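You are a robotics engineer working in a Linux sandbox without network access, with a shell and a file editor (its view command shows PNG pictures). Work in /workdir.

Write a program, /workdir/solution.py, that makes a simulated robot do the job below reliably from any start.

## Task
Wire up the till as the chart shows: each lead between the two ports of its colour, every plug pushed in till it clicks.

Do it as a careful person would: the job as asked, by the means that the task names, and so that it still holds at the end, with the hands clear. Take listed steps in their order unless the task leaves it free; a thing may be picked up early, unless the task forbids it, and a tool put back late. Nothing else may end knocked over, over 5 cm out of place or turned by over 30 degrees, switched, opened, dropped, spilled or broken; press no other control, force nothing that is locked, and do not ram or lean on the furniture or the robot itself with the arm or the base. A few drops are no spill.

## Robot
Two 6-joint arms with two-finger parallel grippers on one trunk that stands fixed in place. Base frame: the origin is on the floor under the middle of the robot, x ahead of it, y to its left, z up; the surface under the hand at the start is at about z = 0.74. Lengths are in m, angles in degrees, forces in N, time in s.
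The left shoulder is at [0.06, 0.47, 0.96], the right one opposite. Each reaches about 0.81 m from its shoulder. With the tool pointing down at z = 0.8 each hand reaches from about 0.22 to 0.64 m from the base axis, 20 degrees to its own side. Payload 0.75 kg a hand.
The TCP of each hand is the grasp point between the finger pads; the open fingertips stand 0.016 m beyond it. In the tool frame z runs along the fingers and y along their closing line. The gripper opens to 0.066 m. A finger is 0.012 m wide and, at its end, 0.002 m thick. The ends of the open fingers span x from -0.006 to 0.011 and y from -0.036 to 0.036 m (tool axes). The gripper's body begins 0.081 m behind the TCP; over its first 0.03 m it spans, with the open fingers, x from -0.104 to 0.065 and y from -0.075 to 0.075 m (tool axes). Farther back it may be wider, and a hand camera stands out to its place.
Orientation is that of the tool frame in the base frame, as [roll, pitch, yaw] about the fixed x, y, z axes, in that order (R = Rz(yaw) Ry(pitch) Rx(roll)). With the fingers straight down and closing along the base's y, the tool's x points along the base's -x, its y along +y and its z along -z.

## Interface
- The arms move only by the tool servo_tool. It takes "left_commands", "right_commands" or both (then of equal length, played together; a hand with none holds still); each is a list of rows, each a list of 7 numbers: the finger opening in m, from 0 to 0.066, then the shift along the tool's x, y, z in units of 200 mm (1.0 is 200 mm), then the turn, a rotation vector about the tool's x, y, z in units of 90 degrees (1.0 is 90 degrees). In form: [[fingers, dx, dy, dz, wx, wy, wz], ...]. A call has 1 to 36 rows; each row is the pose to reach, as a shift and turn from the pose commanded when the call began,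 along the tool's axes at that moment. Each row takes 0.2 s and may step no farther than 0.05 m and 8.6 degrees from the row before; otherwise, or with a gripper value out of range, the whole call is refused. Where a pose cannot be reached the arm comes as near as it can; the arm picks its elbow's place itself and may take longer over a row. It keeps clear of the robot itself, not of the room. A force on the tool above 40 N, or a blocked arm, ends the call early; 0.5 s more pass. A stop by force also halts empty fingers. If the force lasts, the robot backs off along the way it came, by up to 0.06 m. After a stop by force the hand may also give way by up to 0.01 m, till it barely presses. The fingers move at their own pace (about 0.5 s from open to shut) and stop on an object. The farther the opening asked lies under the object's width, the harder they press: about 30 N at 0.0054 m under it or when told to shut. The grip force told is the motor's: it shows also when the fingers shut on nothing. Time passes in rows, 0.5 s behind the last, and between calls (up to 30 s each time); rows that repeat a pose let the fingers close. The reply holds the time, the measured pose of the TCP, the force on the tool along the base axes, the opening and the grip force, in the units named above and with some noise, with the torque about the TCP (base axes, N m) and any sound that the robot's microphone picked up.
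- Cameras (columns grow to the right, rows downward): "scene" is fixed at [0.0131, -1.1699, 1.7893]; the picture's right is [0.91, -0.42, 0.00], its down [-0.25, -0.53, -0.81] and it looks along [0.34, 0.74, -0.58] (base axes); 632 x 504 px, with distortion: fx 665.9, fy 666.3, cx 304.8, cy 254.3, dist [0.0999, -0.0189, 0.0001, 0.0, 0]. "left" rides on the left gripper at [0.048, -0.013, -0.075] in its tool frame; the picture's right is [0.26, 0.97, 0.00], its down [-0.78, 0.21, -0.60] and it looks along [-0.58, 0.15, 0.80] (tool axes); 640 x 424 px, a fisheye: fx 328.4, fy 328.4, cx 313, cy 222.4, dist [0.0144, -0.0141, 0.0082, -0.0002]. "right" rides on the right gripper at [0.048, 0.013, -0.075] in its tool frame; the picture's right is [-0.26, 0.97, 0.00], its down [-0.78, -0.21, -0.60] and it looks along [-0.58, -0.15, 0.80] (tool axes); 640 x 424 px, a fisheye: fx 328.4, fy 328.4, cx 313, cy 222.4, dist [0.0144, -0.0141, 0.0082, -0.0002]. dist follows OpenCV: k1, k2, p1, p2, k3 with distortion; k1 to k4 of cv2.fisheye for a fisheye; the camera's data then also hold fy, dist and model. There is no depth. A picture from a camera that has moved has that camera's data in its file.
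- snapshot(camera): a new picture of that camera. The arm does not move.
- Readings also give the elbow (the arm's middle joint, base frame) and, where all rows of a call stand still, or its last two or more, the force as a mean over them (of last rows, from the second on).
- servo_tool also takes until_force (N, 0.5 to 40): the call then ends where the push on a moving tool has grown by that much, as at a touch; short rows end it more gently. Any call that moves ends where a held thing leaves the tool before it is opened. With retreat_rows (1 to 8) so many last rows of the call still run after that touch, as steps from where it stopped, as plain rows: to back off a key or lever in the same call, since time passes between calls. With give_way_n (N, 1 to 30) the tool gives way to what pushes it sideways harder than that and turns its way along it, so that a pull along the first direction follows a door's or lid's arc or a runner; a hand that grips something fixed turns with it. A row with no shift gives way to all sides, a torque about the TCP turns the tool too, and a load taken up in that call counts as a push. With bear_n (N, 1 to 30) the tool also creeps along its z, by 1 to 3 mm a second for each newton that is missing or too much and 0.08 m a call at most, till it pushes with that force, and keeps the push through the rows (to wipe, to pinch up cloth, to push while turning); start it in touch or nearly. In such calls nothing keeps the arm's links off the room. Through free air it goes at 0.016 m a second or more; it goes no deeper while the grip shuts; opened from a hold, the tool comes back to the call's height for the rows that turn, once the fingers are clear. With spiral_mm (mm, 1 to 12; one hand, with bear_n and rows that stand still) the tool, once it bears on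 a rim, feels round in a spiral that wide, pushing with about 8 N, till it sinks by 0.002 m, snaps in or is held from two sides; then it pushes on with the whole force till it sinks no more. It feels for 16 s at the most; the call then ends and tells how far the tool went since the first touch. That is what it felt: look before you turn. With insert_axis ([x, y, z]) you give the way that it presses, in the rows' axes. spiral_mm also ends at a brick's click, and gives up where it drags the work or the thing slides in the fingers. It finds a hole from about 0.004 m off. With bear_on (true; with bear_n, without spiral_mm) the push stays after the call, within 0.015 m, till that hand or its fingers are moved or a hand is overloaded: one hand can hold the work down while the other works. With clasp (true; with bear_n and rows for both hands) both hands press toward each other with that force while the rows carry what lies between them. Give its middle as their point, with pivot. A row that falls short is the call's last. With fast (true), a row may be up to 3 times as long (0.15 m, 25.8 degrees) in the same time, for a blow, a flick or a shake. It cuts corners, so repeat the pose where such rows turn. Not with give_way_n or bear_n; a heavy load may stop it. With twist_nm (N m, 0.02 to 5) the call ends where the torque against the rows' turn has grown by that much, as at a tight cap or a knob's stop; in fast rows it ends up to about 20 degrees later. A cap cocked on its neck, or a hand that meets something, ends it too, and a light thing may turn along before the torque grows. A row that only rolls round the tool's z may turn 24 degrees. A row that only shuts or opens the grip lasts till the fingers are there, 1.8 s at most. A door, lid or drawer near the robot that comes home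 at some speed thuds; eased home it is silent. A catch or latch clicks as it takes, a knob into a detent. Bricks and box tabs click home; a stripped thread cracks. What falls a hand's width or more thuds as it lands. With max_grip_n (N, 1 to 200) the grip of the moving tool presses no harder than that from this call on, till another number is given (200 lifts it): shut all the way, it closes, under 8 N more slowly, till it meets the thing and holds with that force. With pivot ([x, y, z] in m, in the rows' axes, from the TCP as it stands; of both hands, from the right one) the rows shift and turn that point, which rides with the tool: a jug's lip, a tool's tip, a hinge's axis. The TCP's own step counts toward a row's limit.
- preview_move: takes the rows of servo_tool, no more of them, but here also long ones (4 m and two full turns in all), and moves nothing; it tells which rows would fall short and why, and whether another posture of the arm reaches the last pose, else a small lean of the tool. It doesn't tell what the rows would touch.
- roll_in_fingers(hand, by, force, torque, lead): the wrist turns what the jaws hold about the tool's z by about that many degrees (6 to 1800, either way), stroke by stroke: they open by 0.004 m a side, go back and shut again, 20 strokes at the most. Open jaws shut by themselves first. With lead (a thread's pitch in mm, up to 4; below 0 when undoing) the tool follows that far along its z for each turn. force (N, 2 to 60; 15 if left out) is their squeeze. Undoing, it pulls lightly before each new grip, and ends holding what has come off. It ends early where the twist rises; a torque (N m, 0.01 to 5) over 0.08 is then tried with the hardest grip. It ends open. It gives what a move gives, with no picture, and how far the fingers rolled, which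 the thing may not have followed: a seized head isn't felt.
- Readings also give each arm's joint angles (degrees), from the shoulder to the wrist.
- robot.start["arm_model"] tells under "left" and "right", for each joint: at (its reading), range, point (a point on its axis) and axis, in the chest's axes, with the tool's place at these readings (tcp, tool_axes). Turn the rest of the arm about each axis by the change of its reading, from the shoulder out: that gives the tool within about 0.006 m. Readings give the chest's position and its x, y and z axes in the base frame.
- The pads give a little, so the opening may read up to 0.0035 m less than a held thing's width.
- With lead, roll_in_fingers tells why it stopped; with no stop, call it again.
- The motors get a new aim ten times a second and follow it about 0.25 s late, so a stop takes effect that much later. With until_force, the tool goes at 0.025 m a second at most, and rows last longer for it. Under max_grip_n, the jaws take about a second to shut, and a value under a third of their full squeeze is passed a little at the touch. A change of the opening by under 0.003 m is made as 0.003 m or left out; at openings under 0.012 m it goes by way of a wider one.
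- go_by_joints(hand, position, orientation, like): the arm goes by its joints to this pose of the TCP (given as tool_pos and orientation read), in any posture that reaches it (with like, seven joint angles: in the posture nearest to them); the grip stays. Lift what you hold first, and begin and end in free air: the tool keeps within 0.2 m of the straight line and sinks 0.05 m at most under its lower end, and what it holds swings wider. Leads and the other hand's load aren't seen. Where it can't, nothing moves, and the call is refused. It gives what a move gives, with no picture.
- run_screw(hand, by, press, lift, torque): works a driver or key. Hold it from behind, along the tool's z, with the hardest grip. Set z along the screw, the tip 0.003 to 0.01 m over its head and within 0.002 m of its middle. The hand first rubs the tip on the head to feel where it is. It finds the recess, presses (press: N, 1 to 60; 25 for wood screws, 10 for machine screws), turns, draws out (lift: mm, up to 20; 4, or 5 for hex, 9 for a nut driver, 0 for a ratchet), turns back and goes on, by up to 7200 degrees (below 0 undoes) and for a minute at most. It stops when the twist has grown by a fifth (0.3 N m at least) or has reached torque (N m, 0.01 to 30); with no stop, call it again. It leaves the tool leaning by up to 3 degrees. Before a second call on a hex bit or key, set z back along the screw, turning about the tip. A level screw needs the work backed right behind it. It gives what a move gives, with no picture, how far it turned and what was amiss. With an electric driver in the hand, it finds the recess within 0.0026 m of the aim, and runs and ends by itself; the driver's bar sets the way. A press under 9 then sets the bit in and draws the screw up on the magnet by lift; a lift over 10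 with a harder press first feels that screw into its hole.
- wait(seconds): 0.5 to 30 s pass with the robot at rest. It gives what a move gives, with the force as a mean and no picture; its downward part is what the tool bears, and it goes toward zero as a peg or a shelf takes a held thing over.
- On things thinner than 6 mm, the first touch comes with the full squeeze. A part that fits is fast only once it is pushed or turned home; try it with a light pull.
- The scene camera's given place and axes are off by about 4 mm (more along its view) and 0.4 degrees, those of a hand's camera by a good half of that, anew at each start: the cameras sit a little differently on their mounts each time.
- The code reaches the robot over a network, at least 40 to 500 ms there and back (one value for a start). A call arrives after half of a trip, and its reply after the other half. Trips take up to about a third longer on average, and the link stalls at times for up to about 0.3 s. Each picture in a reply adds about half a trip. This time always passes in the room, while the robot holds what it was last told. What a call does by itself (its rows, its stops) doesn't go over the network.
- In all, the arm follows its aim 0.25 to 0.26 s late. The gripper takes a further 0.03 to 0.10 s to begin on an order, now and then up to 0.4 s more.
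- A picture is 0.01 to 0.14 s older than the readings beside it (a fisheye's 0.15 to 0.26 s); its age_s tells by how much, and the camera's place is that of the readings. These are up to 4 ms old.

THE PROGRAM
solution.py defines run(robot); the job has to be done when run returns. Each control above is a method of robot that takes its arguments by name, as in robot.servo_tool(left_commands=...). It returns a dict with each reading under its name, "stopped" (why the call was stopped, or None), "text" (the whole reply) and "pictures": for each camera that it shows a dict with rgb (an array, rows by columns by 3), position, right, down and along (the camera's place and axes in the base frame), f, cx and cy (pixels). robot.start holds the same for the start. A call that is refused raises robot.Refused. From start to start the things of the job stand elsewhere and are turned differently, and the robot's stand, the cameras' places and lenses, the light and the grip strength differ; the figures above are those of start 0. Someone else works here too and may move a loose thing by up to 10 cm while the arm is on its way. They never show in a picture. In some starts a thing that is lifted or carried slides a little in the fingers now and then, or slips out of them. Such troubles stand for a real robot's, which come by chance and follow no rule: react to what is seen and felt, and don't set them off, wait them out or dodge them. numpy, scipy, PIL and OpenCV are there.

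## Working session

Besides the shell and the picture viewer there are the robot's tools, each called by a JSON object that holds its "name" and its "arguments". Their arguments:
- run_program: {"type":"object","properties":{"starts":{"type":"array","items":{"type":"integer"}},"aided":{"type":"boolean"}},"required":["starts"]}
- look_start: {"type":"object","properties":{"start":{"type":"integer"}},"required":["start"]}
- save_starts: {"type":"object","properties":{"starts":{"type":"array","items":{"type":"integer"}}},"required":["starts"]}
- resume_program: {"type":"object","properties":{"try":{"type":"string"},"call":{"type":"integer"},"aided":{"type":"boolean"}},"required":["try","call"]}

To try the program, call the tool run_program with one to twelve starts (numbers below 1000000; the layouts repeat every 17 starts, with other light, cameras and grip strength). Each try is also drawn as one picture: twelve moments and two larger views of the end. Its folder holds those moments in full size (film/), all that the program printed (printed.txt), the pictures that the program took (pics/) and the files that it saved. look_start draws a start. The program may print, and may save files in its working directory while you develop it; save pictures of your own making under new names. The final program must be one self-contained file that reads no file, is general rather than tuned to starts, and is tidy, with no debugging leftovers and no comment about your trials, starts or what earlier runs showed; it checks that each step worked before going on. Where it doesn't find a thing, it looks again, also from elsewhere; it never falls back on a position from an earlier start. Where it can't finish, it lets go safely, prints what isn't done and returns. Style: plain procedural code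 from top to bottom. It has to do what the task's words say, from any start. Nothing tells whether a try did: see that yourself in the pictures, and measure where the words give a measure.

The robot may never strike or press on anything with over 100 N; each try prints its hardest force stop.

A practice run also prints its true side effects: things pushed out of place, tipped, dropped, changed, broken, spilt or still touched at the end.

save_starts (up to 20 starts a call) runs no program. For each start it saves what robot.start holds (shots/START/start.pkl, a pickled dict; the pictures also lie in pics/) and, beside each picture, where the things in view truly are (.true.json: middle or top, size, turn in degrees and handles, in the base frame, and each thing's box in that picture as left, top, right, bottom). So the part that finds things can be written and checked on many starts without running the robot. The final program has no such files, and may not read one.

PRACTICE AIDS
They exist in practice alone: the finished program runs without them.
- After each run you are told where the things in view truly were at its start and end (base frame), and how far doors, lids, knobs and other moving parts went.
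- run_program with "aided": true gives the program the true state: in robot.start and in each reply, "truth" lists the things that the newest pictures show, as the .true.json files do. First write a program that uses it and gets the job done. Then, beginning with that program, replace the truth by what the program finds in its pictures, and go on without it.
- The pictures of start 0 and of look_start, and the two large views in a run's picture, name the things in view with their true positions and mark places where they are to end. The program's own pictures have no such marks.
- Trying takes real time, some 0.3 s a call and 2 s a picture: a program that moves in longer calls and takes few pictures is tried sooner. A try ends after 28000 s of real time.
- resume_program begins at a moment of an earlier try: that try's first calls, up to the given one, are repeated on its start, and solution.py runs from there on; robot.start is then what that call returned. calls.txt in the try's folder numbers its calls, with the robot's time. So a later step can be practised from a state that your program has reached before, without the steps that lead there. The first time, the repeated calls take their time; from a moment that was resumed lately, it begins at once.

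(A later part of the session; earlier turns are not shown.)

```bash
cd /workdir; cat src/c_motion.py src/d_world.py
```

```text
# ---------------------------------------------------------------- moving

def tool_turn(yaw, tilt, lean=0.0):
    """The fingers point down and by the tilt toward the heading; the camera looks that way from behind them."""
    return rot_z(yaw) @ rot_x(lean) @ rot_y(np.pi - tilt)


def backed(pose, distance):
    return pose @ frame((0, 0, -distance))


def joint_room(q):
    """By how many degrees the joints stay within their working range; below zero they do not."""
    return min((q / RAD - JOINT_RANGE[0]).min(), (JOINT_RANGE[1] - q / RAD).min())


def between(a, b, step, turn):
    """Poses along the straight way from a to b, b included."""
    way = frame_twist(inverse(a) @ b)
    count = int(max(1, np.ceil(np.linalg.norm(way[:3]) / step), np.ceil(np.linalg.norm(way[3:]) / turn)))
    return [a @ twist_frame(way * k / count) for k in range(1, count + 1)]


def swing(a, b):
    """Readings along the way on which every joint turns evenly."""
    count = int(np.ceil(abs((b - a) * [1.3, 1.3, 1, 0.8, 0.8, 0.7]).max() / (4 * RAD))) + 1
    return [a + (b - a) * k / count for k in range(1, count + 1)]


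def listen(reply):
    HEARD.append(str(reply.get("heard", "")))
    return reply


def trailing(arm, q):
    """By how much the joints read beyond their aims at this posture; the shoulder's share grows with the reach."""
    reach = arm["upper"] * np.sin(q[1] + arm["crank"]) + arm["fore"] * np.sin(q[1] + q[2])
    return np.where(arm["way"] > 0, *LAG) * [1, reach / 0.43, 1, 1, 1, 1]


def send(robot, hand, aims, **options):
    """Gives the motors these aims one after the other, in as many rows and calls as that takes."""
    arm = ARM[hand]
    aims = [pose for a, b in zip([arm["aim"]] + aims, aims) for pose in between(a, b, 0.047, 8 * RAD)]
    for first in range(0, len(aims), 36):
        part = aims[first:first + 36]
        ways = [frame_twist(inverse(arm["aim"]) @ aim) for aim in part]
        rows = [[float(v) for v in (arm["opening"], *way[:3] / 0.2, *way[3:] / (np.pi / 2))] for way in ways]
        reply = listen(robot.servo_tool(**{hand + "_commands": rows}, **options))
        arm["joints"], arm["width"] = joints_for(hand, read_pose(reply, hand)), reply[hand + "_gripper_width"]
        arm["force"] = np.array(reply.get(hand + "_mean force", reply[hand + "_ft_force"]))
        if "the measured one" in reply["text"]:
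            arm["aim"] = read_pose(reply, hand)
        elif reply["stopped"] or "out of reach" in reply["text"]:
            arm["aim"] = pose_for(hand, arm["joints"] - trailing(arm, arm["joints"]))
        else:
            arm["aim"] = part[-1]
            continue
        raise RuntimeError(f"the {hand} arm was held up")


def follow(robot, hand, path):
    """Takes the joints through these readings. Each joint trails its aim by its friction, so the aim runs ahead."""
    arm = ARM[hand]
    aim, last, turned, aims = joints_for(hand, arm["aim"]), arm["joints"], arm["joints"], []
    for q in path:
        moves = abs(q - last) > 0.03 * RAD
        turned = np.where(moves & (np.sign(q - last) != arm["way"]), last, turned)
        arm["way"] = np.where(moves, np.sign(q - last), arm["way"])
        aim = np.where(moves, q - trailing(arm, q), aim)
        last = np.where(moves, q, last)
        aims.append(pose_for(hand, aim))
    send(robot, hand, aims + aims[-1:] * 2)
    # A joint that has just slid some way tells where its aim really is.
    slid = (arm["joints"] - turned) * arm["way"] > 0.3 * RAD
    arm["aim"] = pose_for(hand, np.where(slid, arm["joints"] - trailing(arm, arm["joints"]), aim))


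def go_straight(robot, hand, *poses, step=0.02):
    stops = [true_tool(hand), *poses]
    follow(robot, hand, [readings_for(hand, pose) for a, b in zip(stops, stops[1:]) for pose in between(a, b, step, 6 * RAD)])


def step_aim(robot, hand, step, rows=3):
    send(robot, hand, [pose_for(hand, joints_for(hand, ARM[hand]["aim"]) + step)] * rows)


def nudge(robot, hand, pose):
    """A small step: the aim moves by what is missing, and through most of the play of a joint that has to turn back."""
    arm = ARM[hand]
    step = readings_for(hand, pose) - arm["joints"]
    back = (step * arm["way"] < 0) & (abs(step) > np.array([0.08, 0.1, 0.12, 0.6, 0.4, 0.6]) * RAD)
    arm["way"] = np.where(back, -arm["way"], arm["way"])
    step_aim(robot, hand, step + 0.7 * back * arm["way"] * (LAG[1] - LAG[0]))


def ease_off(robot, hand):
    """Takes the push off the tool without moving it."""
    arm = ARM[hand]
    send(robot, hand, [pose_for(hand, arm["joints"] - trailing(arm, arm["joints"]))] * 2)


def set_down(robot, hand, pose):
    """From just above this pose, lowers the tool to it or till it meets the table."""
    arm = ARM[hand]
    touching = min(arm["force"][2] + 4.5, 13)
    for _ in range(3):
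        if gap(true_tool(hand), pose) > 0.012:
            raise RuntimeError(f"the {hand} fingers do not get down to the table")
        if arm["force"][2] > touching or abs(apply(inverse(pose), true_tool(hand)[:3, 3]) / [0.002, 0.0015, 0.001]).max() < 1:
            return
        nudge(robot, hand, pose)


def set_fingers(robot, hand, opening):
    ARM[hand]["opening"] = opening
    send(robot, hand, [ARM[hand]["aim"]] * 5)


def look(robot, hand):
    return make_view(hand, listen(robot.snapshot(camera=hand))["pictures"][hand])


# ---------------------------------------------------------------- what stands where

def port_pose(port):
    return FACES[port["device"]] @ frame((0, port["offset"], 0))


def note_port(port, pose):
    FACES[port["device"]] = frame(pose[:3, 3], rot_z(heading(pose))) @ frame((0, -port["offset"], 0))


def empty_ports(colour):
    return [port for port in PORTS if port["colour"] == colour and not port["wired"]]


def seated(port):
    """The pose of a plug that is home in this port."""
    return port_pose(port) @ frame((-BODY[port["colour"]][0], 0, 0))


def plug_box(colour, pose):
    length = BODY[colour][0] + (TIP[colour] + BOOT[0]) / 2
    return pose @ frame(((TIP[colour] - BOOT[0]) / 2, 0, 0)), (length, *BODY[colour][1:])


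def device_boxes():
    return [(face @ frame(((front + back) / 2, 0, top - 0.2 - PORT_Z)), ((back - front) / 2, half, 0.2))
            for name, face in FACES.items() for front, back, half, top in DEVICES[name]["boxes"]]


def obstacles(loose=()):
    """The boxes to keep clear of: the deck, the devices, the plugs in them and these loose plugs."""
    boxes = [(frame((DECK[0] - 0.5, 0, DECK[1] - 0.02)), (0.5, 1.0, 0.02))] + device_boxes()
    boxes += [plug_box(port["colour"], seated(port)) for port in PORTS if port["wired"]]
    return boxes + [plug_box(plug["colour"], plug["pose"]) for plug in loose]


def clearance(points, boxes):
    into = np.array([inverse(pose) for pose, _ in boxes])
    local = points @ into[:, :3, :3].transpose(0, 2, 1) + into[:, None, :3, 3]
    return box_distance(local, np.array([half for _, half in boxes])[:, None], 0).min()


def finger_points(opening, count=None):
    finger = FINGER[:count] + [0, opening / 2, 0]
    return np.vstack([finger, finger * [1, -1, 1]])


def hand_points(opening):
    return np.vstack([finger_points(opening), GRIPPER])


def hand_room(hand, pose, points, boxes):
    """How far (m) these points of the hand stay off the boxes. The robot keeps a distance from its deck, by its readings."""
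    read = pose_for(hand, readings_for(hand, pose))
    return min(clearance(apply(pose, points), boxes), clearance(apply(read, points), boxes[:1]) - 0.009)


def overreach(colour, pose, slack=0.0):
    """By how much (m) a plug at this pose draws its cord beyond what is free of it, where it is held fast."""
    tethers = SNAGS[colour] + [(port_pose(port)[:3, 3], 0.33) for port in PORTS if port["colour"] == colour and port["wired"]]
    return max([0] + [np.linalg.norm(apply(pose, CORD_END) - spot) - free + slack for spot, free in tethers])


def cords_at(points):
    cells = np.round((points[..., :2] - GRID[0, 0, :2]) / CELL).astype(int).clip(0, np.array(CORDS.shape) - 1)
    return CORDS[cells[..., 0], cells[..., 1]]


def on_open_table(view, plug):
    """False for what only seems to lie on the table: a spot inside a device, or one behind a plug that is home."""
    eye, place = view["camera"][:3, 3], plug["pose"][:3, 3]
    homes = [seated(port)[:3, 3] for port in PORTS if port["wired"] and port["colour"] == plug["colour"]]
    return (clearance(place[None], obstacles()[:1] + device_boxes()) > 0
            and all(np.linalg.norm(np.cross(home - eye, unit(place - eye))) > 0.012 for home in homes))


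def is_gone(view, plug):
    """Whether a near view shows bare table where the plug was."""
    shape = plug_look(view, plug["colour"], plug["pose"])[2]
    bare = view["wood"] & ~view["mask"][plug["colour"]]
    return gap(plug["pose"], view["camera"]) < 0.31 and shape.sum() > 50 and bare[shape].mean() > 0.8


def track_ports(view):
    """Moves a device whose empty port shows away from its place, and notes a port that has lost its plug."""
    for colour in COLOURS:
        for pose in find_ports(view, colour):
            port = min((port for port in PORTS if port["colour"] == colour), key=lambda port: gap(port_pose(port), pose))
            off, far = gap(port_pose(port), pose), gap(pose, view["camera"])
            if far < 0.3 and off < (0.025 if port["wired"] else 0.12):
                port["wired"] = False
                if off > 0.03 or port["lost"]:
                    note_port(port, pose)
                    port["lost"] = far > 0.26


def take_in(view):
    """Brings the devices, the loose plugs and the map of the cords up to date. Gives the plugs that the view shows."""
    track_ports(view)
    shown, bodies = [], np.zeros((len(COLOURS), *view["wood"].shape), bool)
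    for colour, body in zip(COLOURS, bodies):
        seen = [plug for plug in find_plugs(view, colour) if on_open_table(view, plug)]
        seen.sort(key=lambda plug: -plug["merit"])
        known = [plug for plug in LOOSE[colour] if not is_gone(view, plug)]
        LOOSE[colour] = []
        for plug in [plug for plug in seen if gap(plug["pose"], view["camera"]) < 0.31] + known + seen:
            apart = all(gap(plug["pose"], other["pose"]) > 0.013 for other in LOOSE[colour])
            if apart and len(LOOSE[colour]) < len(empty_ports(colour)):
                LOOSE[colour].append(plug)
                body |= ndimage.binary_dilation(plug_look(view, colour, plug["pose"])[2], iterations=4)
        shown += seen
    local = apply(inverse(view["camera"]), GRID)
    pixels, near = to_pixels(view["lens"], local), np.linalg.norm(local, axis=-1) < 0.31
    CORDS[near & (sample(view["wood"] | bodies.any(axis=0), pixels) > 0.5)] = 0
    for number, (colour, body) in enumerate(zip(COLOURS, bodies), 1):
        CORDS[near & (sample(view["mask"][colour] & ~body, pixels) > 0.5)] = number
    return shown


def place_devices(marks, views):
    """Sets the devices' faces from the ports among the landmarks. False if they do not add up to the chart."""
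    places = {}
    for colour in COLOURS:
        found = sorted((mark for mark in marks if mark["kind"] == ("port", colour)), key=lambda mark: -len(mark["sights"]))
        found = [mark_place(mark) for mark in found]
        pair = found[:1] + [place for place in found if np.linalg.norm(place - found[0]) > 0.04][:1]
        if len(pair) < 2:
            return False
        for port, place in zip(empty_ports(colour), sorted(pair, key=lambda place: -place[1])):
            places[port["device"], colour] = place
    for name, device in DEVICES.items():
        spots = np.array([places[name, colour] for colour in device["ports"]])
        offsets = np.array(list(device["ports"].values()))
        if len(spots) > 1:
            yaw = np.arctan2(spots[-1, 0] - spots[0, 0], spots[0, 1] - spots[-1, 1])
        else:
            poses = [(gap(pose, view["camera"]), pose) for view in views for pose in find_ports(view, *device["ports"])
                     if np.linalg.norm(pose[:3, 3] - spots[0]) < 0.03]
            yaw = np.average([heading(pose) for _, pose in poses], weights=[far ** -4 for far, _ in poses]) if poses else 0.0
        middles = spots - offsets[:, None] * rot_z(yaw)[:, 1]
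        if np.ptp(middles, axis=0).max() > 0.012:
            return False
        FACES[name] = frame([*middles.mean(axis=0)[:2], PORT_Z], rot_z(yaw))
    return True


def find_snags(views):
    """Notes where the loop of a cord runs in under a device, as it may be caught there."""
    for (name, face), colour in itertools.product(FACES.items(), COLOURS):
        half = DEVICES[name]["boxes"][0][2]
        foot = apply(face, np.array([(x, y, TABLE_Z + 0.002 - PORT_Z) for x in (-0.004, -0.007) for y in np.arange(-half, half, 0.002)]))
        hits = np.zeros(len(foot), int)
        for view in views:
            local = apply(inverse(view["camera"]), foot)
            hits += (sample(view["mask"][colour], to_pixels(view["lens"], local)) > 0.5) & (np.linalg.norm(local, axis=1) < 0.5)
        if hits.sum() > 5 and LOOSE[colour]:
            spot = foot[hits > 0].mean(axis=0)
            free = min(np.linalg.norm(apply(plug["pose"], CORD_END) - spot) for plug in LOOSE[colour])
            SNAGS[colour] = [max(SNAGS[colour] + [(spot, free)], key=lambda snag: snag[1])]


# ---------------------------------------------------------------- routes

def post(hand, x, y, z, yaw, tilt):
    """A pose given for the left hand in metres and degrees, mirrored for the right one."""
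    return frame((x, y * SIDE[hand], z), tool_turn(yaw * SIDE[hand] * RAD, tilt * RAD))


def route_margin(hand, path):
    """How far (m) the gripper stays off things along these readings."""
    points, boxes = hand_points(max(ARM[hand]["opening"], ARM[hand]["width"])), obstacles()
    points = np.vstack([points, PAD + [[-0.028, 0, 0.012], [0.025, 0, 0]]]) if ARM[hand]["opening"] == 0 else points
    poses = [true_tool(hand, q) for q in path]
    return min(min(hand_room(hand, pose, points, boxes), apply(pose, points)[:, 2].min() - TABLE_Z - 0.02) for pose in poses)


def route_strain(hand, path):
    load = ARM[hand]["load"]
    return max(overreach(load["colour"], true_tool(hand, q) @ load["pose"]) for q in path) if load else 0.0


def travel(robot, hand, goal):
    """Goes through free air by the lowest route that keeps clear of things and does not draw a held lead tight."""
    first, last = ARM[hand]["joints"], readings_for(hand, goal)
    enough = min(0.025, route_margin(hand, [first, last])) - 0.003
    allowed = route_strain(hand, [first, last]) + 0.005
    routes = []
    for turns, (inward, up) in itertools.product(([first, last], [(first + last) / 2]), DETOURS):
        vias = [true_tool(hand, q) for q in turns if up]
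        vias = [shifted(via, (inward * (0.31 - via[0, 3]), 0, np.clip(0.82 + up - via[2, 3], 0, up))) for via in vias]
        stops = [first] + [readings_for(hand, via) for via in vias] + [last]
        path = [q for a, b in zip(stops, stops[1:]) for q in swing(a, b)]
        margin, cramp = route_margin(hand, path), max(0, *(-3 - joint_room(q) for q in stops[1:]))
        routes.append((max(0, enough - margin) + 0.3 * max(0, route_strain(hand, path) - allowed) + 0.002 * cramp, margin, path))
        if routes[-1][0] == 0:
            break
    routes = [route for route in routes if route[1] >= min(0, enough)]
    if not routes:
        raise RuntimeError(f"the {hand} arm has no free route")
    follow(robot, hand, min(routes, key=lambda route: route[0])[2])


def draw_back(robot, hand, distance):
    """Lifts the hand along its fingers, or as near to that as the joints and the things around allow."""
    here, points, boxes, ways = true_tool(hand), hand_points(ARM[hand]["width"]), obstacles(), []
    for ahead, share in itertools.product((0, 0.4, -0.4), (1, 0.7, 0.35, 0)):
        goal = shifted(backed(here, share * distance), (ahead * distance, 0, (1 - share) * distance))
        room = min(hand_room(hand, pose, points, boxes) for pose in between(here, goal, 0.015, 1))
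        ways.append((min(room, 0.002) + 0.002 * min(joint_room(readings_for(hand, goal)) + 2, 0), goal))
    go_straight(robot, hand, max(ways, key=lambda way: way[0])[1])


def take_turn(robot, hand):
    """Parks the other arm, so that this one has the table to itself."""
    other = HANDS[1 - HANDS.index(hand)]
    parked = post(other, 0.28, 0.46, 1.0, 0, 0)
    if gap(true_tool(other), parked) > 0.05:
        travel(robot, other, parked)
```

```bash
cd /workdir; cat src/e_plan.py src/g_main.py
```

```text
# ---------------------------------------------------------------- choosing grips and places

def tool_at_port(port, held, depth, off=(0.0, 0.0)):
    """The tool's pose with the held plug's tip this deep in the port; below zero it is before the face."""
    colour = port["colour"]
    return port_pose(port) @ frame((depth - BODY[colour][0] - TIP[colour], *off)) @ inverse(held)


def port_room(hand, port, held):
    """The joints' room in degrees while the held plug goes into the port; below zero it cannot be done."""
    home = tool_at_port(port, held, TIP[port["colour"]])
    if clearance(apply(home, hand_points(0.03)), obstacles()) < 0.003:
        return -1.0
    return min(joint_room(readings_for(hand, tool_at_port(port, held, depth))) for depth in (-0.05, 0.025))


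def held_as_planned(tilt):
    return inverse(frame(-tool_turn(0, tilt * RAD) @ PAD - [0.004, 0, 0], tool_turn(0, tilt * RAD)))


def grip_opening(plug, grip):
    width = 2 * BOOT[1] if grip["along"] == BY_BOOT else 2 * BODY[plug["colour"]][2 if plug["on_side"] else 1]
    return width + grip["spare"]


def grasp_pose(plug, grip):
    """The tool's pose with the fingers on either side of the plug and their tips at the table."""
    yaw = heading(plug["pose"]) + np.pi * grip["reverse"]
    turn = tool_turn(yaw, grip["tilt"] * RAD, grip["lean"] * RAD)
    pose = frame(apply(plug["pose"], np.array([grip["along"], 0, 0])) - turn @ PAD, turn)
    under = plug["pose"][2, 3] - BODY[plug["colour"]][1 if plug["on_side"] else 2]
    floor = np.clip(under, TABLE_Z - 0.003, TABLE_Z + 0.001)
    up = rot_z(yaw) @ rot_x(grip["lean"] * RAD)[:, 2]
    return shifted(pose, up / up[2] * (floor - apply(pose, finger_points(grip_opening(plug, grip), 4))[:, 2].min()))


def grip_trouble(plug, grip):
    """What speaks against a grip where the plug lies: little room for the joints, or things under the fingers."""
    pose, opening = grasp_pose(plug, grip), grip_opening(plug, grip)
    room = min(joint_room(readings_for(grip["hand"], backed(pose, back))) for back in (0, 0.07))
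    if room < 0:
        return np.inf
    points = np.vstack([hand_points(opening) - [0, 0, back] for back in (0, 0.015, 0.035, 0.07)])
    fixed = hand_room(grip["hand"], pose, points, obstacles())
    if fixed < 0.003 or apply(pose, GRIPPER)[:, 2].min() < TABLE_Z + 0.008:
        return np.inf
    others = [plug_box(p["colour"], p["pose"]) for plugs in LOOSE.values() for p in plugs if gap(p["pose"], plug["pose"]) > 0.008]
    others += [(seated(port) @ frame((-0.04, 0, -0.003)), (0.015, 0.004, 0.005)) for port in PORTS if port["wired"]]
    loose = clearance(apply(pose, points), others) if others else 1.0
    across = np.linspace((opening - grip["spare"]) / 2 + 0.001, opening / 2 + 0.003, 5)
    swept = np.array([(x, side * y, 0.014) for x in np.linspace(-0.006, 0.012, 8) for y in across for side in (-1, 1)])
    cords = cords_at(apply(pose, swept))
    own = cords == COLOURS.index(plug["colour"]) + 1
    return (0.12 * max(0, 8 - room) + 150 * max(0, 0.01 - fixed) + 1200 * max(0, 0.003 - loose) + min(5, 40 * own.mean())
            + min(9, 70 * np.mean((cords > 0) & ~own)) + sum(2.5 * likeness(plug, grip, *miss) for miss in MISSES))


def likeness(plug, grip, missed_pose, missed_grip):
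    """How much a grip resembles one that has failed."""
    if gap(plug["pose"], missed_pose) > 0.02:
        return 0.0
    return np.mean([grip[key] == missed_grip[key] for key in ("hand", "tilt", "lean", "reverse", "along")]) ** 3


def port_cost(plug, port):
    """A lead stays uncrossed if its left plug goes to its left port."""
    ports = empty_ports(plug["colour"])
    others = [p for p in LOOSE[plug["colour"]] if gap(p["pose"], plug["pose"]) > 0.008]
    if len(ports) < 2 or not others:
        return 0.0
    is_left = rot_z(heading(plug["pose"]))[:, 1] @ (plug["pose"] - others[0]["pose"])[:3, 3] > 0
    return 0.0 if is_left == (port is ports[0]) else 1.0


def choose_grip(plug, hands=HANDS):
    """The best grip for a plug: one that takes it straight to a port, or else one to lay it somewhere better."""
    leans, alongs, grips = (0, 10, -10, 20, -20, 30, -30, 38, -38, 44, -44), (-0.004, -0.009, 0.003, 0.009, BY_BOOT), []
    if "only cord" in plug:
        leans, alongs = leans[:3], alongs[-1:]
    for hand in hands:
        for tilt in (25, 20, 30, 15, 35, 10, 40, 45, 0, -10, -20):
            ways = [(port_cost(plug, port) + 0.12 * max(0, 8 - room), port) for port in empty_ports(plug["colour"])
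                    for room in [port_room(hand, port, held_as_planned(tilt))] if room > 0 and tilt >= 10 and not plug["on_side"]]
            way_cost, port = min(ways, key=lambda way: way[0], default=(0, None))
            for lean, reverse, along, spare in itertools.product(leans, (False, True), alongs, (0.014, 0.008)):
                direct = port is not None and abs(lean) <= 20 and not reverse and abs(along + 0.003) < 0.007
                cost = way_cost + 0.02 * abs(tilt - 25) if direct else 3.5 + 0.02 * abs(tilt - (0 if plug["on_side"] else 15))
                cost += 0.07 * abs(lean) + 0.5 * reverse + 70 * abs(along + 0.004) + 0.5 * ((spare < 0.01) != (abs(lean) > 15))
                grips.append({"hand": hand, "tilt": tilt, "lean": lean, "reverse": reverse, "along": along, "spare": spare,
                              "port": port if direct else None, "cost": cost})
    best = None
    for grip in sorted(grips, key=lambda grip: grip["cost"]):
        if best and grip["cost"] >= best["cost"]:
            break
        grip["cost"] += grip_trouble(plug, grip)
        if grip["cost"] < (best["cost"] if best else np.inf):
            best = grip
    return best


def cord_stretches(colour, end):
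    """Straight stretches of a colour's cord, each as the plug whose boot it might be, pointing toward the lead's end."""
    cells = GRID[(CORDS == COLOURS.index(colour) + 1) & (GRID[..., 0] < min(face[0, 3] for face in FACES.values()) - 0.04)]
    stretches = []
    for cell in cells[::4]:
        around = cells[np.linalg.norm(cells - cell, axis=1) < 0.015, :2]
        spreads, axes = np.linalg.eigh(np.cov(around.T, bias=True))
        way = axes[:, 1] * np.sign(axes[:, 1] @ (end - cell)[:2])
        pose = lying_plug(colour, *around.mean(axis=0), np.arctan2(way[1], way[0]), False) @ frame((-BY_BOOT, 0, -0.001))
        if spreads[0] < 0.0025 ** 2 and spreads[1] > 0.006 ** 2 and all(gap(pose, other["pose"]) > 0.01 for other in stretches):
            stretches.append({"colour": colour, "on_side": False, "pose": pose, "only cord": True})
    return stretches


def cord_end(colour):
    """Where the loose plug of a lead lies; of a hidden one, the spot where most of its colour shows."""
    if LOOSE[colour]:
        return LOOSE[colour][0]["pose"][:3, 3]
    free = GRID[..., 0] < min(face[0, 3] for face in FACES.values()) - 0.04
    return GRID.reshape(-1, 3)[ndimage.uniform_filter(np.float32((CORDS == COLOURS.index(colour) + 1) & free), 9).argmax()]


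def tool_at_rest(colour, held, spot, roll):
    """The tool's pose with the held plug at a spot (x, y, heading), rolled, and it or the gripper just on the table."""
    pose = frame([spot[0], spot[1], TABLE_Z], rot_z(spot[2]) @ rot_x(roll)) @ inverse(held)
    lowest = min(apply(pose, finger_points(0.02))[:, 2].min(), apply(pose, GRIPPER)[:, 2].min() - 0.008,
                 apply(pose @ held, plug_points(colour)[0])[:, 2].min())
    return shifted(pose, (0, 0, TABLE_Z + 0.0005 - lowest))


def choose_rest(hand, colour, held, on_side, port):
    """Where to lay the held plug so that a hand can take it to a port: the tool's pose there."""
    ports = [port] if port else empty_ports(colour)
    takers = [(h, tilt) for p in ports for h in HANDS for tilt in (15, 25, 35) if port_room(h, p, held_as_planned(tilt)) > 3]
    others = [p for plugs in LOOSE.values() for p in plugs]
    boxes, points, here = obstacles(others), hand_points(0.035), true_tool(hand) @ held
    own = (CORDS == COLOURS.index(colour) + 1) & (len(empty_ports(colour)) < 2)
    space = ndimage.distance_transform_edt((CORDS == 0) | own) * CELL
    yaws, spots = np.r_[-135, -90, -60:61:20, 90, 135, 180] * RAD, []
    for x, y, yaw in itertools.product(np.arange(0.27, 0.48, 0.02), np.arange(-0.4, 0.36, 0.02), yaws):
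        plug = lying_plug(colour, x, y, yaw, False)
        axis = apply(plug, np.array([[a, 0, 0] for a in (-0.04, -0.02, 0, 0.02)]))
        cells = np.round((axis[:, :2] - GRID[0, 0, :2]) / CELL).astype(int)
        cost = 100 * max(0, 0.035 - space[cells[:, 0], cells[:, 1]].min()) + 4 * gap(plug, here) + 15 * max(0, 0.32 - x)
        cost += 0.5 * np.arccos(np.clip(plug[:3, 0] @ here[:3, 0], -1, 1)) + 80 * overreach(colour, plug, 0.04)
        cost += 4 * (abs(yaw) > 65 * RAD) + 1.5 * sum(gap(plug, rest) < 0.035 for laid, rest in RESTS if laid == colour)
        spots.append((cost, (x, y, yaw), plug, axis))
    best = (np.inf, None)
    for cost, spot, plug, axis in sorted(spots, key=lambda s: s[0]):
        if cost >= best[0]:
            break
        cost += 80 * max(0, 0.045 - clearance(axis, boxes)) + 60 * max(0, 0.07 - clearance(axis, device_boxes()))
        if cost >= best[0]:
            continue
        rooms = [min(joint_room(readings_for(h, plug @ frame(turn=rot_z(swerve)) @ inverse(held_as_planned(tilt))))
                     for swerve in (-0.6, 0.6)) for h, tilt in takers]
        cost += 0.3 * np.clip(12 - max(rooms, default=0), 0, 20)
        for roll in (48 * RAD, -48 * RAD) if on_side else (0.0,):
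            pose = tool_at_rest(colour, held, spot, roll + on_side * np.sign(here[2, 1]) * np.pi / 2)
            visits = [pose, backed(pose, 0.03), backed(pose, 0.07), shifted(pose, (0, 0, 0.025)), shifted(pose, (0, 0, 0.05))]
            if cost < best[0] and all(joint_room(readings_for(hand, visit)) > 2 and hand_room(hand, visit, points, boxes) > 0.008
                                      for visit in visits):
                best = (cost, pose)
    return best[1]


# ---------------------------------------------------------------- the job

def urgency(plug):
    """A plug that lies close to a device or to the deck is best taken before other leads get in the way."""
    place = plug["pose"][:3, 3]
    return np.clip(150 * (0.09 - clearance(place[None], device_boxes())), 0, 6) + np.clip(200 * (DECK[0] + 0.07 - place[0]), 0, 9)


def next_plug(robot, rounds):
    """The plug to take next, and the grip for it: easy ones first, and a lead that is begun before the others."""
    open_colours = [colour for colour in COLOURS if empty_ports(colour)]
    ranks = {colour: 2.5 * len(empty_ports(colour)) + 0.5 * ORDER.index(colour) + 2 * max(0, rounds[colour] - 4)
             for colour in open_colours}
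    first = min(ranks, key=ranks.get)
    if not LOOSE[first]:
        rounds[first] += 1
        search(robot, first)
    plugs = [plug for colour in open_colours for plug in LOOSE[colour] if sum(gap(plug["pose"], pose) < 0.02 for pose, _ in MISSES) < 4]
    choices = [(ranks[plug["colour"]] + grip["cost"] - urgency(plug), plug, grip) for plug in plugs
               for grip in [choose_grip(plug)] if grip and grip["cost"] < 9 + rounds[plug["colour"]]]
    if not LOOSE[first] or not choices:
        rounds[first] += 1
        tug(robot, first)
        raise RuntimeError(f"the {first} lead had to be moved first")
    return min(choices, key=lambda choice: choice[0])[1:]


def empty_hands(robot):
    """After a mishap: a plug that is still held is laid down, and both hands come up clear of things."""
    for hand, arm in ARM.items():
        if arm["load"] and arm["width"] < 0.003:
            arm["load"] = None
        if true_tool(hand)[2, 3] < 0.8:
            ease_off(robot, hand)
            if not arm["load"] and arm["opening"] == 0:
                set_fingers(robot, hand, arm["width"] + 0.012)
            if arm["load"]:
                go_straight(robot, hand, shifted(true_tool(hand), -0.03 * (true_tool(hand) @ arm["load"]["pose"])[:3, 0]))
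            draw_back(robot, hand, 0.045)
        if arm["load"]:
            lay_down(robot, hand)
        arm["opening"] = max(arm["opening"], 0.03)


def wire_up(robot):
    rounds = dict.fromkeys(COLOURS, 0)
    for _ in range(40):
        try:
            empty_hands(robot)
            if all(port["wired"] for port in PORTS):
                inspect(robot)
            if all(port["wired"] for port in PORTS) or any(port["tries"] > 10 for port in PORTS):
                return
            for port in PORTS:
                if port["lost"]:
                    find_again(robot, port)
            plug, grip = next_plug(robot, rounds)
            rounds[plug["colour"]] += 1
            pick(robot, plug, grip)
            for port in ports_in_reach(grip["hand"])[:1]:
                plug_in(robot, grip["hand"], port)
        except (RuntimeError, robot.Refused) as trouble:
            print(f"Trying again: {trouble}.")


def job(robot):
    for hand in HANDS:
        set_up_arm(robot.start, hand)
    try:
        survey(robot)
        wire_up(robot)
    except (RuntimeError, robot.Refused) as trouble:
        print(f"Giving up: {trouble}.")
    try:
        empty_hands(robot)
        for hand in HANDS:
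            take_turn(robot, hand)
    except (RuntimeError, robot.Refused) as trouble:
        print(f"The hands could not be cleared: {trouble}.")
    for port in PORTS:
        if not port["wired"]:
            print(f"Not done: the {port['colour']} port of the {port['device']} has no plug.")
```

```bash
cd /workdir; cat src/f_act.py
```

```text
# ---------------------------------------------------------------- looking for things

def view_from(robot, hand, place):
    take_turn(robot, hand)
    travel(robot, hand, post(hand, *place))
    return look(robot, hand)


def survey(robot):
    """Looks over the table with both hands' cameras, learns the arms' errors and finds the devices and the plugs."""
    views = []
    for places in (POSTS[:6], POSTS[6:]):
        views += [view_from(robot, hand, place) for hand in HANDS[::-1] for place in places]
        marks = calibrate(views)
        if place_devices(marks, views):
            for view in views:
                take_in(view)
            find_snags(views)
            return
    raise RuntimeError("the eight ports were not all found")


def search(robot, colour):
    """Looks from one post after another, near the colour's cord first, till one of its loose plugs shows."""
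    cord = GRID[CORDS == COLOURS.index(colour) + 1]
    middle = np.median(cord, axis=0) if len(cord) else np.zeros(3)
    for hand, place in sorted(itertools.product(HANDS, POSTS), key=lambda p: gap(post(p[0], *p[1]), frame(middle))):
        take_in(view_from(robot, hand, place))
        if LOOSE[colour]:
            return


def forget(plug):
    LOOSE[plug["colour"]] = [p for p in LOOSE[plug["colour"]] if gap(p["pose"], plug["pose"]) > 0.013]


def posts_before(pose):
    """The nearer hand, and the posts from which it can look at this spot on a device's face."""
    hand = min(HANDS, key=lambda hand: gap(pose, frame(ARM[hand]["shoulder"])))
    x, y = pose[:2, 3] * [1, SIDE[hand]]
    near = [(max(x - back, 0.3), y + aside, 0.88, 0, 35) for back in (0.12, 0.17) for aside in (0, 0.06, -0.06)]
    return hand, [place for place in near if joint_room(readings_for(hand, post(hand, *place))) > 0] + POSTS


def find_again(robot, port):
    """Looks at a device from before it, and then from the posts, till its port shows."""
    hand, places = posts_before(port_pose(port))
    for place in places:
        take_in(view_from(robot, hand, place))
        if not port["lost"]:
            return
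    port["lost"] = False
    raise RuntimeError(f"the {port['colour']} port of the {port['device']} was not found again")


def inspect(robot):
    """Looks at every port with the fingers wide open, so that a plug that has come out again is noticed."""
    for port in PORTS:
        hand, places = posts_before(port_pose(port))
        ARM[hand]["opening"] = 0.066
        take_in(view_from(robot, hand, places[0]))


def sight(robot, hand, plug, swerve):
    """The plug as a new picture shows it, if it has not moved far or turned by more than so many degrees."""
    view, colour = look(robot, hand), plug["colour"]
    near = [p for p in take_in(view) if p["colour"] == colour and gap(p["pose"], plug["pose"]) < 0.02]
    seen = [p for p in near if p["pose"][:3, 0] @ plug["pose"][:3, 0] >= np.cos(swerve * RAD)]
    if seen:
        return min(seen, key=lambda p: gap(p["pose"], plug["pose"]))
    pose, rim = fit(view, colour, plug_rim, plug["pose"], (0.003, 0.003, 0.003, 3, 3, 3), (10, 7, 4, 3, 2, 1.5))
    if rim > 0.045 and plug_look(view, colour, pose)[0] > 0.55:
        return dict(plug, pose=pose)
    if not near:
        forget(plug)
    raise RuntimeError(f"the {colour} plug is not where it was")


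def squared(held, on_side):
    """A plug's pose in the tool's frame as shut fingers leave it: in the middle, with its sides along the pads."""
    pitch = np.arctan2(held[2, 0], -held[0, 0])
    return frame(held[:3, 3] * [1, 0, 1], tool_turn(0, pitch).T @ rot_x(on_side * np.pi / 2 + (held[0, 0] > 0) * np.pi))


def without(view, colour, doubtful):
    """The view less these points of a colour's outline."""
    return dict(view, edges={colour: [part[~doubtful] for part in view["edges"][colour]]})


def off_finger(view, colour, side):
    """How many pixels each point of a colour's outline lies off that finger's edge, toward the other finger."""
    hand = view["hand"]
    ends = apply(inverse(view["camera"]) @ true_tool(hand, view["joints"]), (FINGER_EDGE + [0, ARM[hand]["width"] / 2, 0]) * [1, side, 1])
    return view["edges"][colour][0] @ unit(np.cross(*ends)) * -side * view["lens"]["f"]


def check_load(view):
    """Measures how the held plug sits in the fingers. False if the picture does not show that clearly."""
    arm = ARM[view["hand"]]
    load, tool, fits = arm["load"], true_tool(view["hand"], view["joints"]), []
    colour, near = load["colour"], np.sign(arm["mount"][1, 3])
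    if arm["width"] < 0.014:
        view = without(view, colour, off_finger(view, colour, near) < MARGIN)
    spread = np.array([0.003, 0.002, 0.003, 0.5, 5, 0.5])[[0, 2, 1, 3, 5, 4] if load["on_side"] else range(6)]
    for pitch, x, z in itertools.product((0, -12, 12, -25, 25, -40, 40), (0, -0.004, 0.004), (0, 0.004, -0.004)):
        slid = frame(PAD + [x, 0, z], rot_y(pitch * RAD)) @ frame(-PAD) @ squared(load["pose"], load["on_side"])
        pose, rim = fit(view, colour, plug_rim, tool @ slid, spread)
        body, boot, _ = plug_look(view, colour, pose)
        fits.append((rim + 0.03 * body + 0.02 * boot, pose))
        if fits[0][0] > 0.095:
            break
    merit, pose = max(fits, key=lambda f: f[0])
    if merit > 0.075:
        load["pose"] = inverse(tool) @ pose
    return merit > 0.075


def check_port(view, port):
    """Measures where the port is, by the part of its rim that neither the fingers nor the held plug cut off.
    False if the picture does not show it near its place."""
    colour, fits = port["colour"], []
    camera = inverse(true_tool(view["hand"], view["joints"]) @ ARM[view["hand"]]["load"]["pose"]) @ view["camera"]
    hidden = plug_rim(colour, camera[:3, 3], view["edges"][colour][0] @ camera[:3, :3].T)[0] < 0.0012
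    view = without(view, colour, hidden | (np.minimum(off_finger(view, colour, 1), off_finger(view, colour, -1)) < MARGIN))
    for x, y in itertools.product((0, 0.006, -0.006), (0, 0.004, -0.004, 0.008, -0.008)):
        guess = port_pose(port) @ frame((x, y, 0))
        fits.append(fit(view, colour, plate_rim, guess, (0.005, 0.005, 0.001, 0.3, 0.3, 1)))
        if fits[0][1] > 0.06:
            break
    pose, rim = max(fits, key=lambda f: f[1])
    if rim > 0.035:
        sight_line = (pose - view["camera"])[:3, 3]
        note_port(port, shifted(pose, 0.5 * sight_line * (PORT_Z - pose[2, 3]) / min(sight_line[2], -0.04)))
    return rim > 0.035


def caught_cord(low, high):
    """Whether another lead's cord has come up with the fingers: it shows beside them before and after lifting, as thick as ever."""
    hand = high["hand"]
    tips = to_pixels(high["lens"], apply(inverse(high["camera"]) @ true_tool(hand, high["joints"]), PAD))
    near = cv2.circle(np.zeros(high["wood"].shape, np.uint8), np.int32(tips).tolist(), 90, 1, -1) > 0
    return any((near & ndimage.binary_dilation(low["mask"][colour], iterations=8) & (ndimage.distance_transform_edt(mask) > 6)).any()
               for colour, mask in high["mask"].items() if colour != ARM[hand]["load"]["colour"])


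# ---------------------------------------------------------------- handling a plug

def lift(robot, plug, grip, widths):
    """Shuts the fingers on a plug or a cord and lifts it. Gives the picture from up there.
    What is not within these widths, or brings another lead with it, is left on the table."""
    hand, pose = grip["hand"], grasp_pose(plug, grip)
    arm = ARM[hand]
    go_straight(robot, hand, backed(pose, 0.012), backed(pose, 0.004), step=0.006)
    set_down(robot, hand, pose)
    set_fingers(robot, hand, 0.0)
    if widths[0] < arm["width"] < widths[1]:
        pose, low = true_tool(hand), look(robot, hand)
        arm["load"] = {"colour": plug["colour"], "on_side": plug["on_side"], "port": grip["port"], "firm": False,
                       "pose": squared(inverse(pose) @ plug["pose"], plug["on_side"])}
        points, boxes = hand_points(arm["width"]), obstacles()
        rises = [shifted(backed(pose, back), (0, 0, 0.055 + back * pose[2, 2])) for back in (0, 0.03, 0.06)]
        go_straight(robot, hand, max(rises, key=lambda rise: min(0.005, *(hand_room(hand, stop, points, boxes)
                                                                           for stop in between(pose, rise, 0.015, 1)))))
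        high = look(robot, hand)
        if arm["width"] < widths[0]:
            arm["load"] = None
            raise RuntimeError(f"the {plug['colour']} lead slipped out of the fingers")
        if not caught_cord(low, high):
            return high
        go_straight(robot, hand, shifted(pose, (0, 0, 0.004)), step=0.012)
    let_go(robot, hand, max(arm["width"] + 0.008, grip_opening(plug, grip)))
    raise RuntimeError(f"the fingers did not shut on the {plug['colour']} lead alone")


def pick(robot, plug, grip):
    """Takes the plug off the table; the arm's load then tells how it is held."""
    hand, colour = grip["hand"], plug["colour"]
    arm = ARM[hand]
    MISSES.append((plug["pose"], grip))
    take_turn(robot, hand)
    arm["opening"] = grip_opening(plug, grip)
    travel(robot, hand, backed(grasp_pose(plug, grip), 0.07))
    plug = sight(robot, hand, plug, 180)
    planned = MISSES.pop()[1]
    grip = choose_grip(plug, [hand])
    MISSES.append((plug["pose"], grip or planned))
    if grip is None or grip["cost"] > planned["cost"] + 5:
        raise RuntimeError(f"the {hand} hand cannot take the {colour} plug well")
    arm["opening"] = grip_opening(plug, grip)
    if abs(frame_twist(inverse(true_tool(hand)) @ backed(grasp_pose(plug, grip), 0.07)) / np.repeat([0.015, 0.2], 3)).max() > 1:
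        travel(robot, hand, backed(grasp_pose(plug, grip), 0.07))
    go_straight(robot, hand, backed(grasp_pose(plug, grip), 0.022))
    plug = sight(robot, hand, plug, 20)
    view = lift(robot, plug, grip, (0.003, 2 * BODY[colour][1] + 0.005))
    MISSES.pop()
    forget(plug)
    load = arm["load"]
    flat, edgewise = (abs(arm["width"] + 0.001 - 2 * half) < 0.0018 for half in BODY[colour][1:])
    if flat or edgewise:
        load["on_side"], load["pose"] = not flat, squared(load["pose"], not flat)
    load["firm"] = check_load(view) and (flat or edgewise)


def let_go(robot, hand, opening):
    """Opens the fingers, draws them back and looks at what they have left."""
    ease_off(robot, hand)
    ARM[hand]["load"] = None
    set_fingers(robot, hand, opening)
    draw_back(robot, hand, 0.065)
    view = look(robot, hand)
    take_in(view)
    return view


def lay_down(robot, hand):
    """Lays the held plug flat on the table, where it is easy to take to its port."""
    arm = ARM[hand]
    load = arm["load"]
    rest = choose_rest(hand, load["colour"], load["pose"], load["on_side"], load["port"])
    if rest is None:
        raise RuntimeError(f"there is no place to lay the {load['colour']} plug")
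    RESTS.append((load["colour"], rest @ load["pose"]))
    travel(robot, hand, shifted(rest, (0, 0, 0.045)))
    try:
        go_straight(robot, hand, shifted(rest, (0, 0, 0.005)), step=0.012)
        set_down(robot, hand, shifted(rest, (0, 0, 0.001)))
    finally:
        let_go(robot, hand, max(arm["width"], 2 * BODY[load["colour"]][1]) + 0.012)


def tug(robot, colour):
    """Takes a lead by its cord, so that a plug that is hidden or hard to take can be drawn into the open."""
    end = cord_end(colour)
    choices = [(grip["cost"] + 40 * abs(gap(stretch["pose"], frame(end)) - 0.035), stretch, grip)
               for stretch in cord_stretches(colour, end) for grip in [choose_grip(stretch)] if grip]
    if not choices:
        LOOSE[colour].clear()
        raise RuntimeError(f"the {colour} lead cannot be taken")
    _, stretch, grip = min(choices, key=lambda choice: choice[0])
    hand = grip["hand"]
    MISSES.append((stretch["pose"], grip))
    take_turn(robot, hand)
    ARM[hand]["opening"] = 0.05
    travel(robot, hand, backed(grasp_pose(stretch, grip), 0.07))
    take_in(look(robot, hand))
    seen = [other for other in cord_stretches(colour, apply(stretch["pose"], np.array([0.1, 0, 0])))
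            if gap(other["pose"], stretch["pose"]) < 0.012]
    if not seen:
        raise RuntimeError(f"the {colour} cord is not where it was")
    ARM[hand]["opening"] = grip_opening(stretch, grip)
    lift(robot, min(seen, key=lambda other: gap(other["pose"], stretch["pose"])), grip, (0.0008, 0.011))
    LOOSE[colour].clear()
    lay_down(robot, hand)


def ports_in_reach(hand):
    """The empty ports that the held plug can go into, held as it is; the one it is meant for comes first."""
    load = ARM[hand]["load"]
    shallow = apply(inverse(load["pose"]), finger_points(0, 4))[:, 2].min() > 0.002
    if not load["firm"] or load["on_side"] or shallow or load["pose"][0, 0] > -0.55 or load["pose"][2, 0] < 0.05:
        return []
    ports = [port for port in empty_ports(load["colour"]) if port_room(hand, port, load["pose"]) > -1]
    return sorted(ports, key=lambda port: port is not load["port"])


def held_tip(hand):
    """Where the held plug's tip is in the tool's frame."""
    load = ARM[hand]["load"]
    return apply(load["pose"], np.array([BODY[load["colour"]][0] + TIP[load["colour"]], 0, 0]))


def tip_in_port(hand, port):
    return apply(inverse(port_pose(port)) @ true_tool(hand), held_tip(hand))


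def line_up(robot, hand, port, off):
    """Brings the plug up before the port, measuring both anew on the way. False if it has to be taken anew."""
    load = ARM[hand]["load"]
    travel(robot, hand, tool_at_port(port, load["pose"], -0.062, off + [0, 0.008]))
    for depth, above in ((-0.042, 0.004), (-0.026, 0.002)):
        go_straight(robot, hand, tool_at_port(port, load["pose"], depth, off + [0, above]), step=0.008)
        view = look(robot, hand)
        load["firm"] = check_load(view)
        if not any(other is port for other in ports_in_reach(hand)):
            return False
        if not check_port(view, port):
            port["lost"] = True
            raise RuntimeError(f"the {port['colour']} port of the {port['device']} is not where it was")
    return True


def creep(robot, hand, port, shift):
    """Moves the aim by a shift along the port's axes.
    The shoulder and the elbow have much play, so they only ever turn the way that leads into the port."""
    arm, axes = ARM[hand], port_pose(port)[:3, :3]
    step, inward = (readings_for(hand, shifted(true_tool(hand), axes @ s)) - arm["joints"] for s in (shift, [0.001, 0, 0]))
    way = np.r_[np.sign(step[0]) if abs(step[0]) > 0.05 * RAD else arm["way"][0], np.sign(inward[1:3]), arm["way"][3:]]
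    step[1:3] *= step[1:3] * way[1:3] > 0
    step += 0.6 * (way != arm["way"]) * way * (LAG[1] - LAG[0])
    arm["way"] = way
    step_aim(robot, hand, step)


def touch(robot, hand, port, off):
    """Creeps along the port's axis by sight till the tip meets something."""
    arm = ARM[hand]
    free = [arm["force"]]
    while len(free) < 15 and (tip := tip_in_port(hand, port))[0] < -0.004:
        creep(robot, hand, port, [np.clip(-0.4 * tip[0], 0.002, 0.005), *0.6 * (off - tip[1:])])
        free.append(arm["force"])
    for _ in range(14):
        tip = tip_in_port(hand, port)
        if (np.median(free[-4:], axis=0) - arm["force"]) @ port_pose(port)[:3, 0] > 1.2 or tip[0] > 0.005:
            return
        creep(robot, hand, port, [0.001, *0.4 * (off - tip[1:])])


def clicked():
    return any("snap" in sound for sound in HEARD)


def press(robot, hand, port):
    """Works the plug home with a light push and a wiggle, so that a light device does not slide away.
    The push grows only while the plug makes little headway."""
    arm, inward, most = ARM[hand], port_pose(port)[:3, 0], DEVICES[port["device"]]["push"]
    first = depth = tip_in_port(hand, port)[0]
    push, more, moved = 0.0, 3.0, 0.0
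    for count in range(26):
        push += more
        step = readings_for(hand, shifted(true_tool(hand), inward * moved)) - arm["joints"]
        aim = pose_for(hand, joints_for(hand, arm["aim"]) + step + more * inward @ jacobian(hand, held_tip(hand)) / STIFFNESS)
        send(robot, hand, [aim @ frame(turn=rot_z(angle)) for angle in np.tile(WIGGLE, 8)] + [aim] * 2)
        moved = max(0, tip_in_port(hand, port)[0] - depth)
        depth += moved
        blocked = count >= 4 and depth - first < 0.003
        if clicked() or blocked or depth - first > TIP[port["colour"]] + 0.012 or np.linalg.norm(arm["force"]) > 34:
            return
        more = 2.0 if count == 0 else min(most / 12, most - push) if moved < 0.0005 else -0.5 if moved > 0.002 and push > 5 else 0.0


def pull_out(robot, hand, port):
    here, outward = true_tool(hand), -port_pose(port)[:3, 0]
    angles = np.tile(WIGGLE, 16 if tip_in_port(hand, port)[0] > 0.005 else 0)
    wiggles = [shifted(here, outward * 0.0003 * k) @ frame(turn=rot_z(angle)) for k, angle in enumerate(angles)]
    go_straight(robot, hand, *wiggles, shifted(here, outward * 0.04), step=0.005)


def plug_in(robot, hand, port):
    """Puts the held plug into the port, or backs away with it if that fails."""
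    arm = ARM[hand]
    for _ in range(4):
        off = np.array(AIM_OFFSETS[port["tries"] % len(AIM_OFFSETS)])
        if not line_up(robot, hand, port, off):
            return
        port["tries"] += 1
        HEARD.clear()
        touch(robot, hand, port, off)
        press(robot, hand, port)
        ease_off(robot, hand)
        if clicked():
            port["wired"] = True
            let_go(robot, hand, arm["width"] + 0.011)
            return
        pull_out(robot, hand, port)
```

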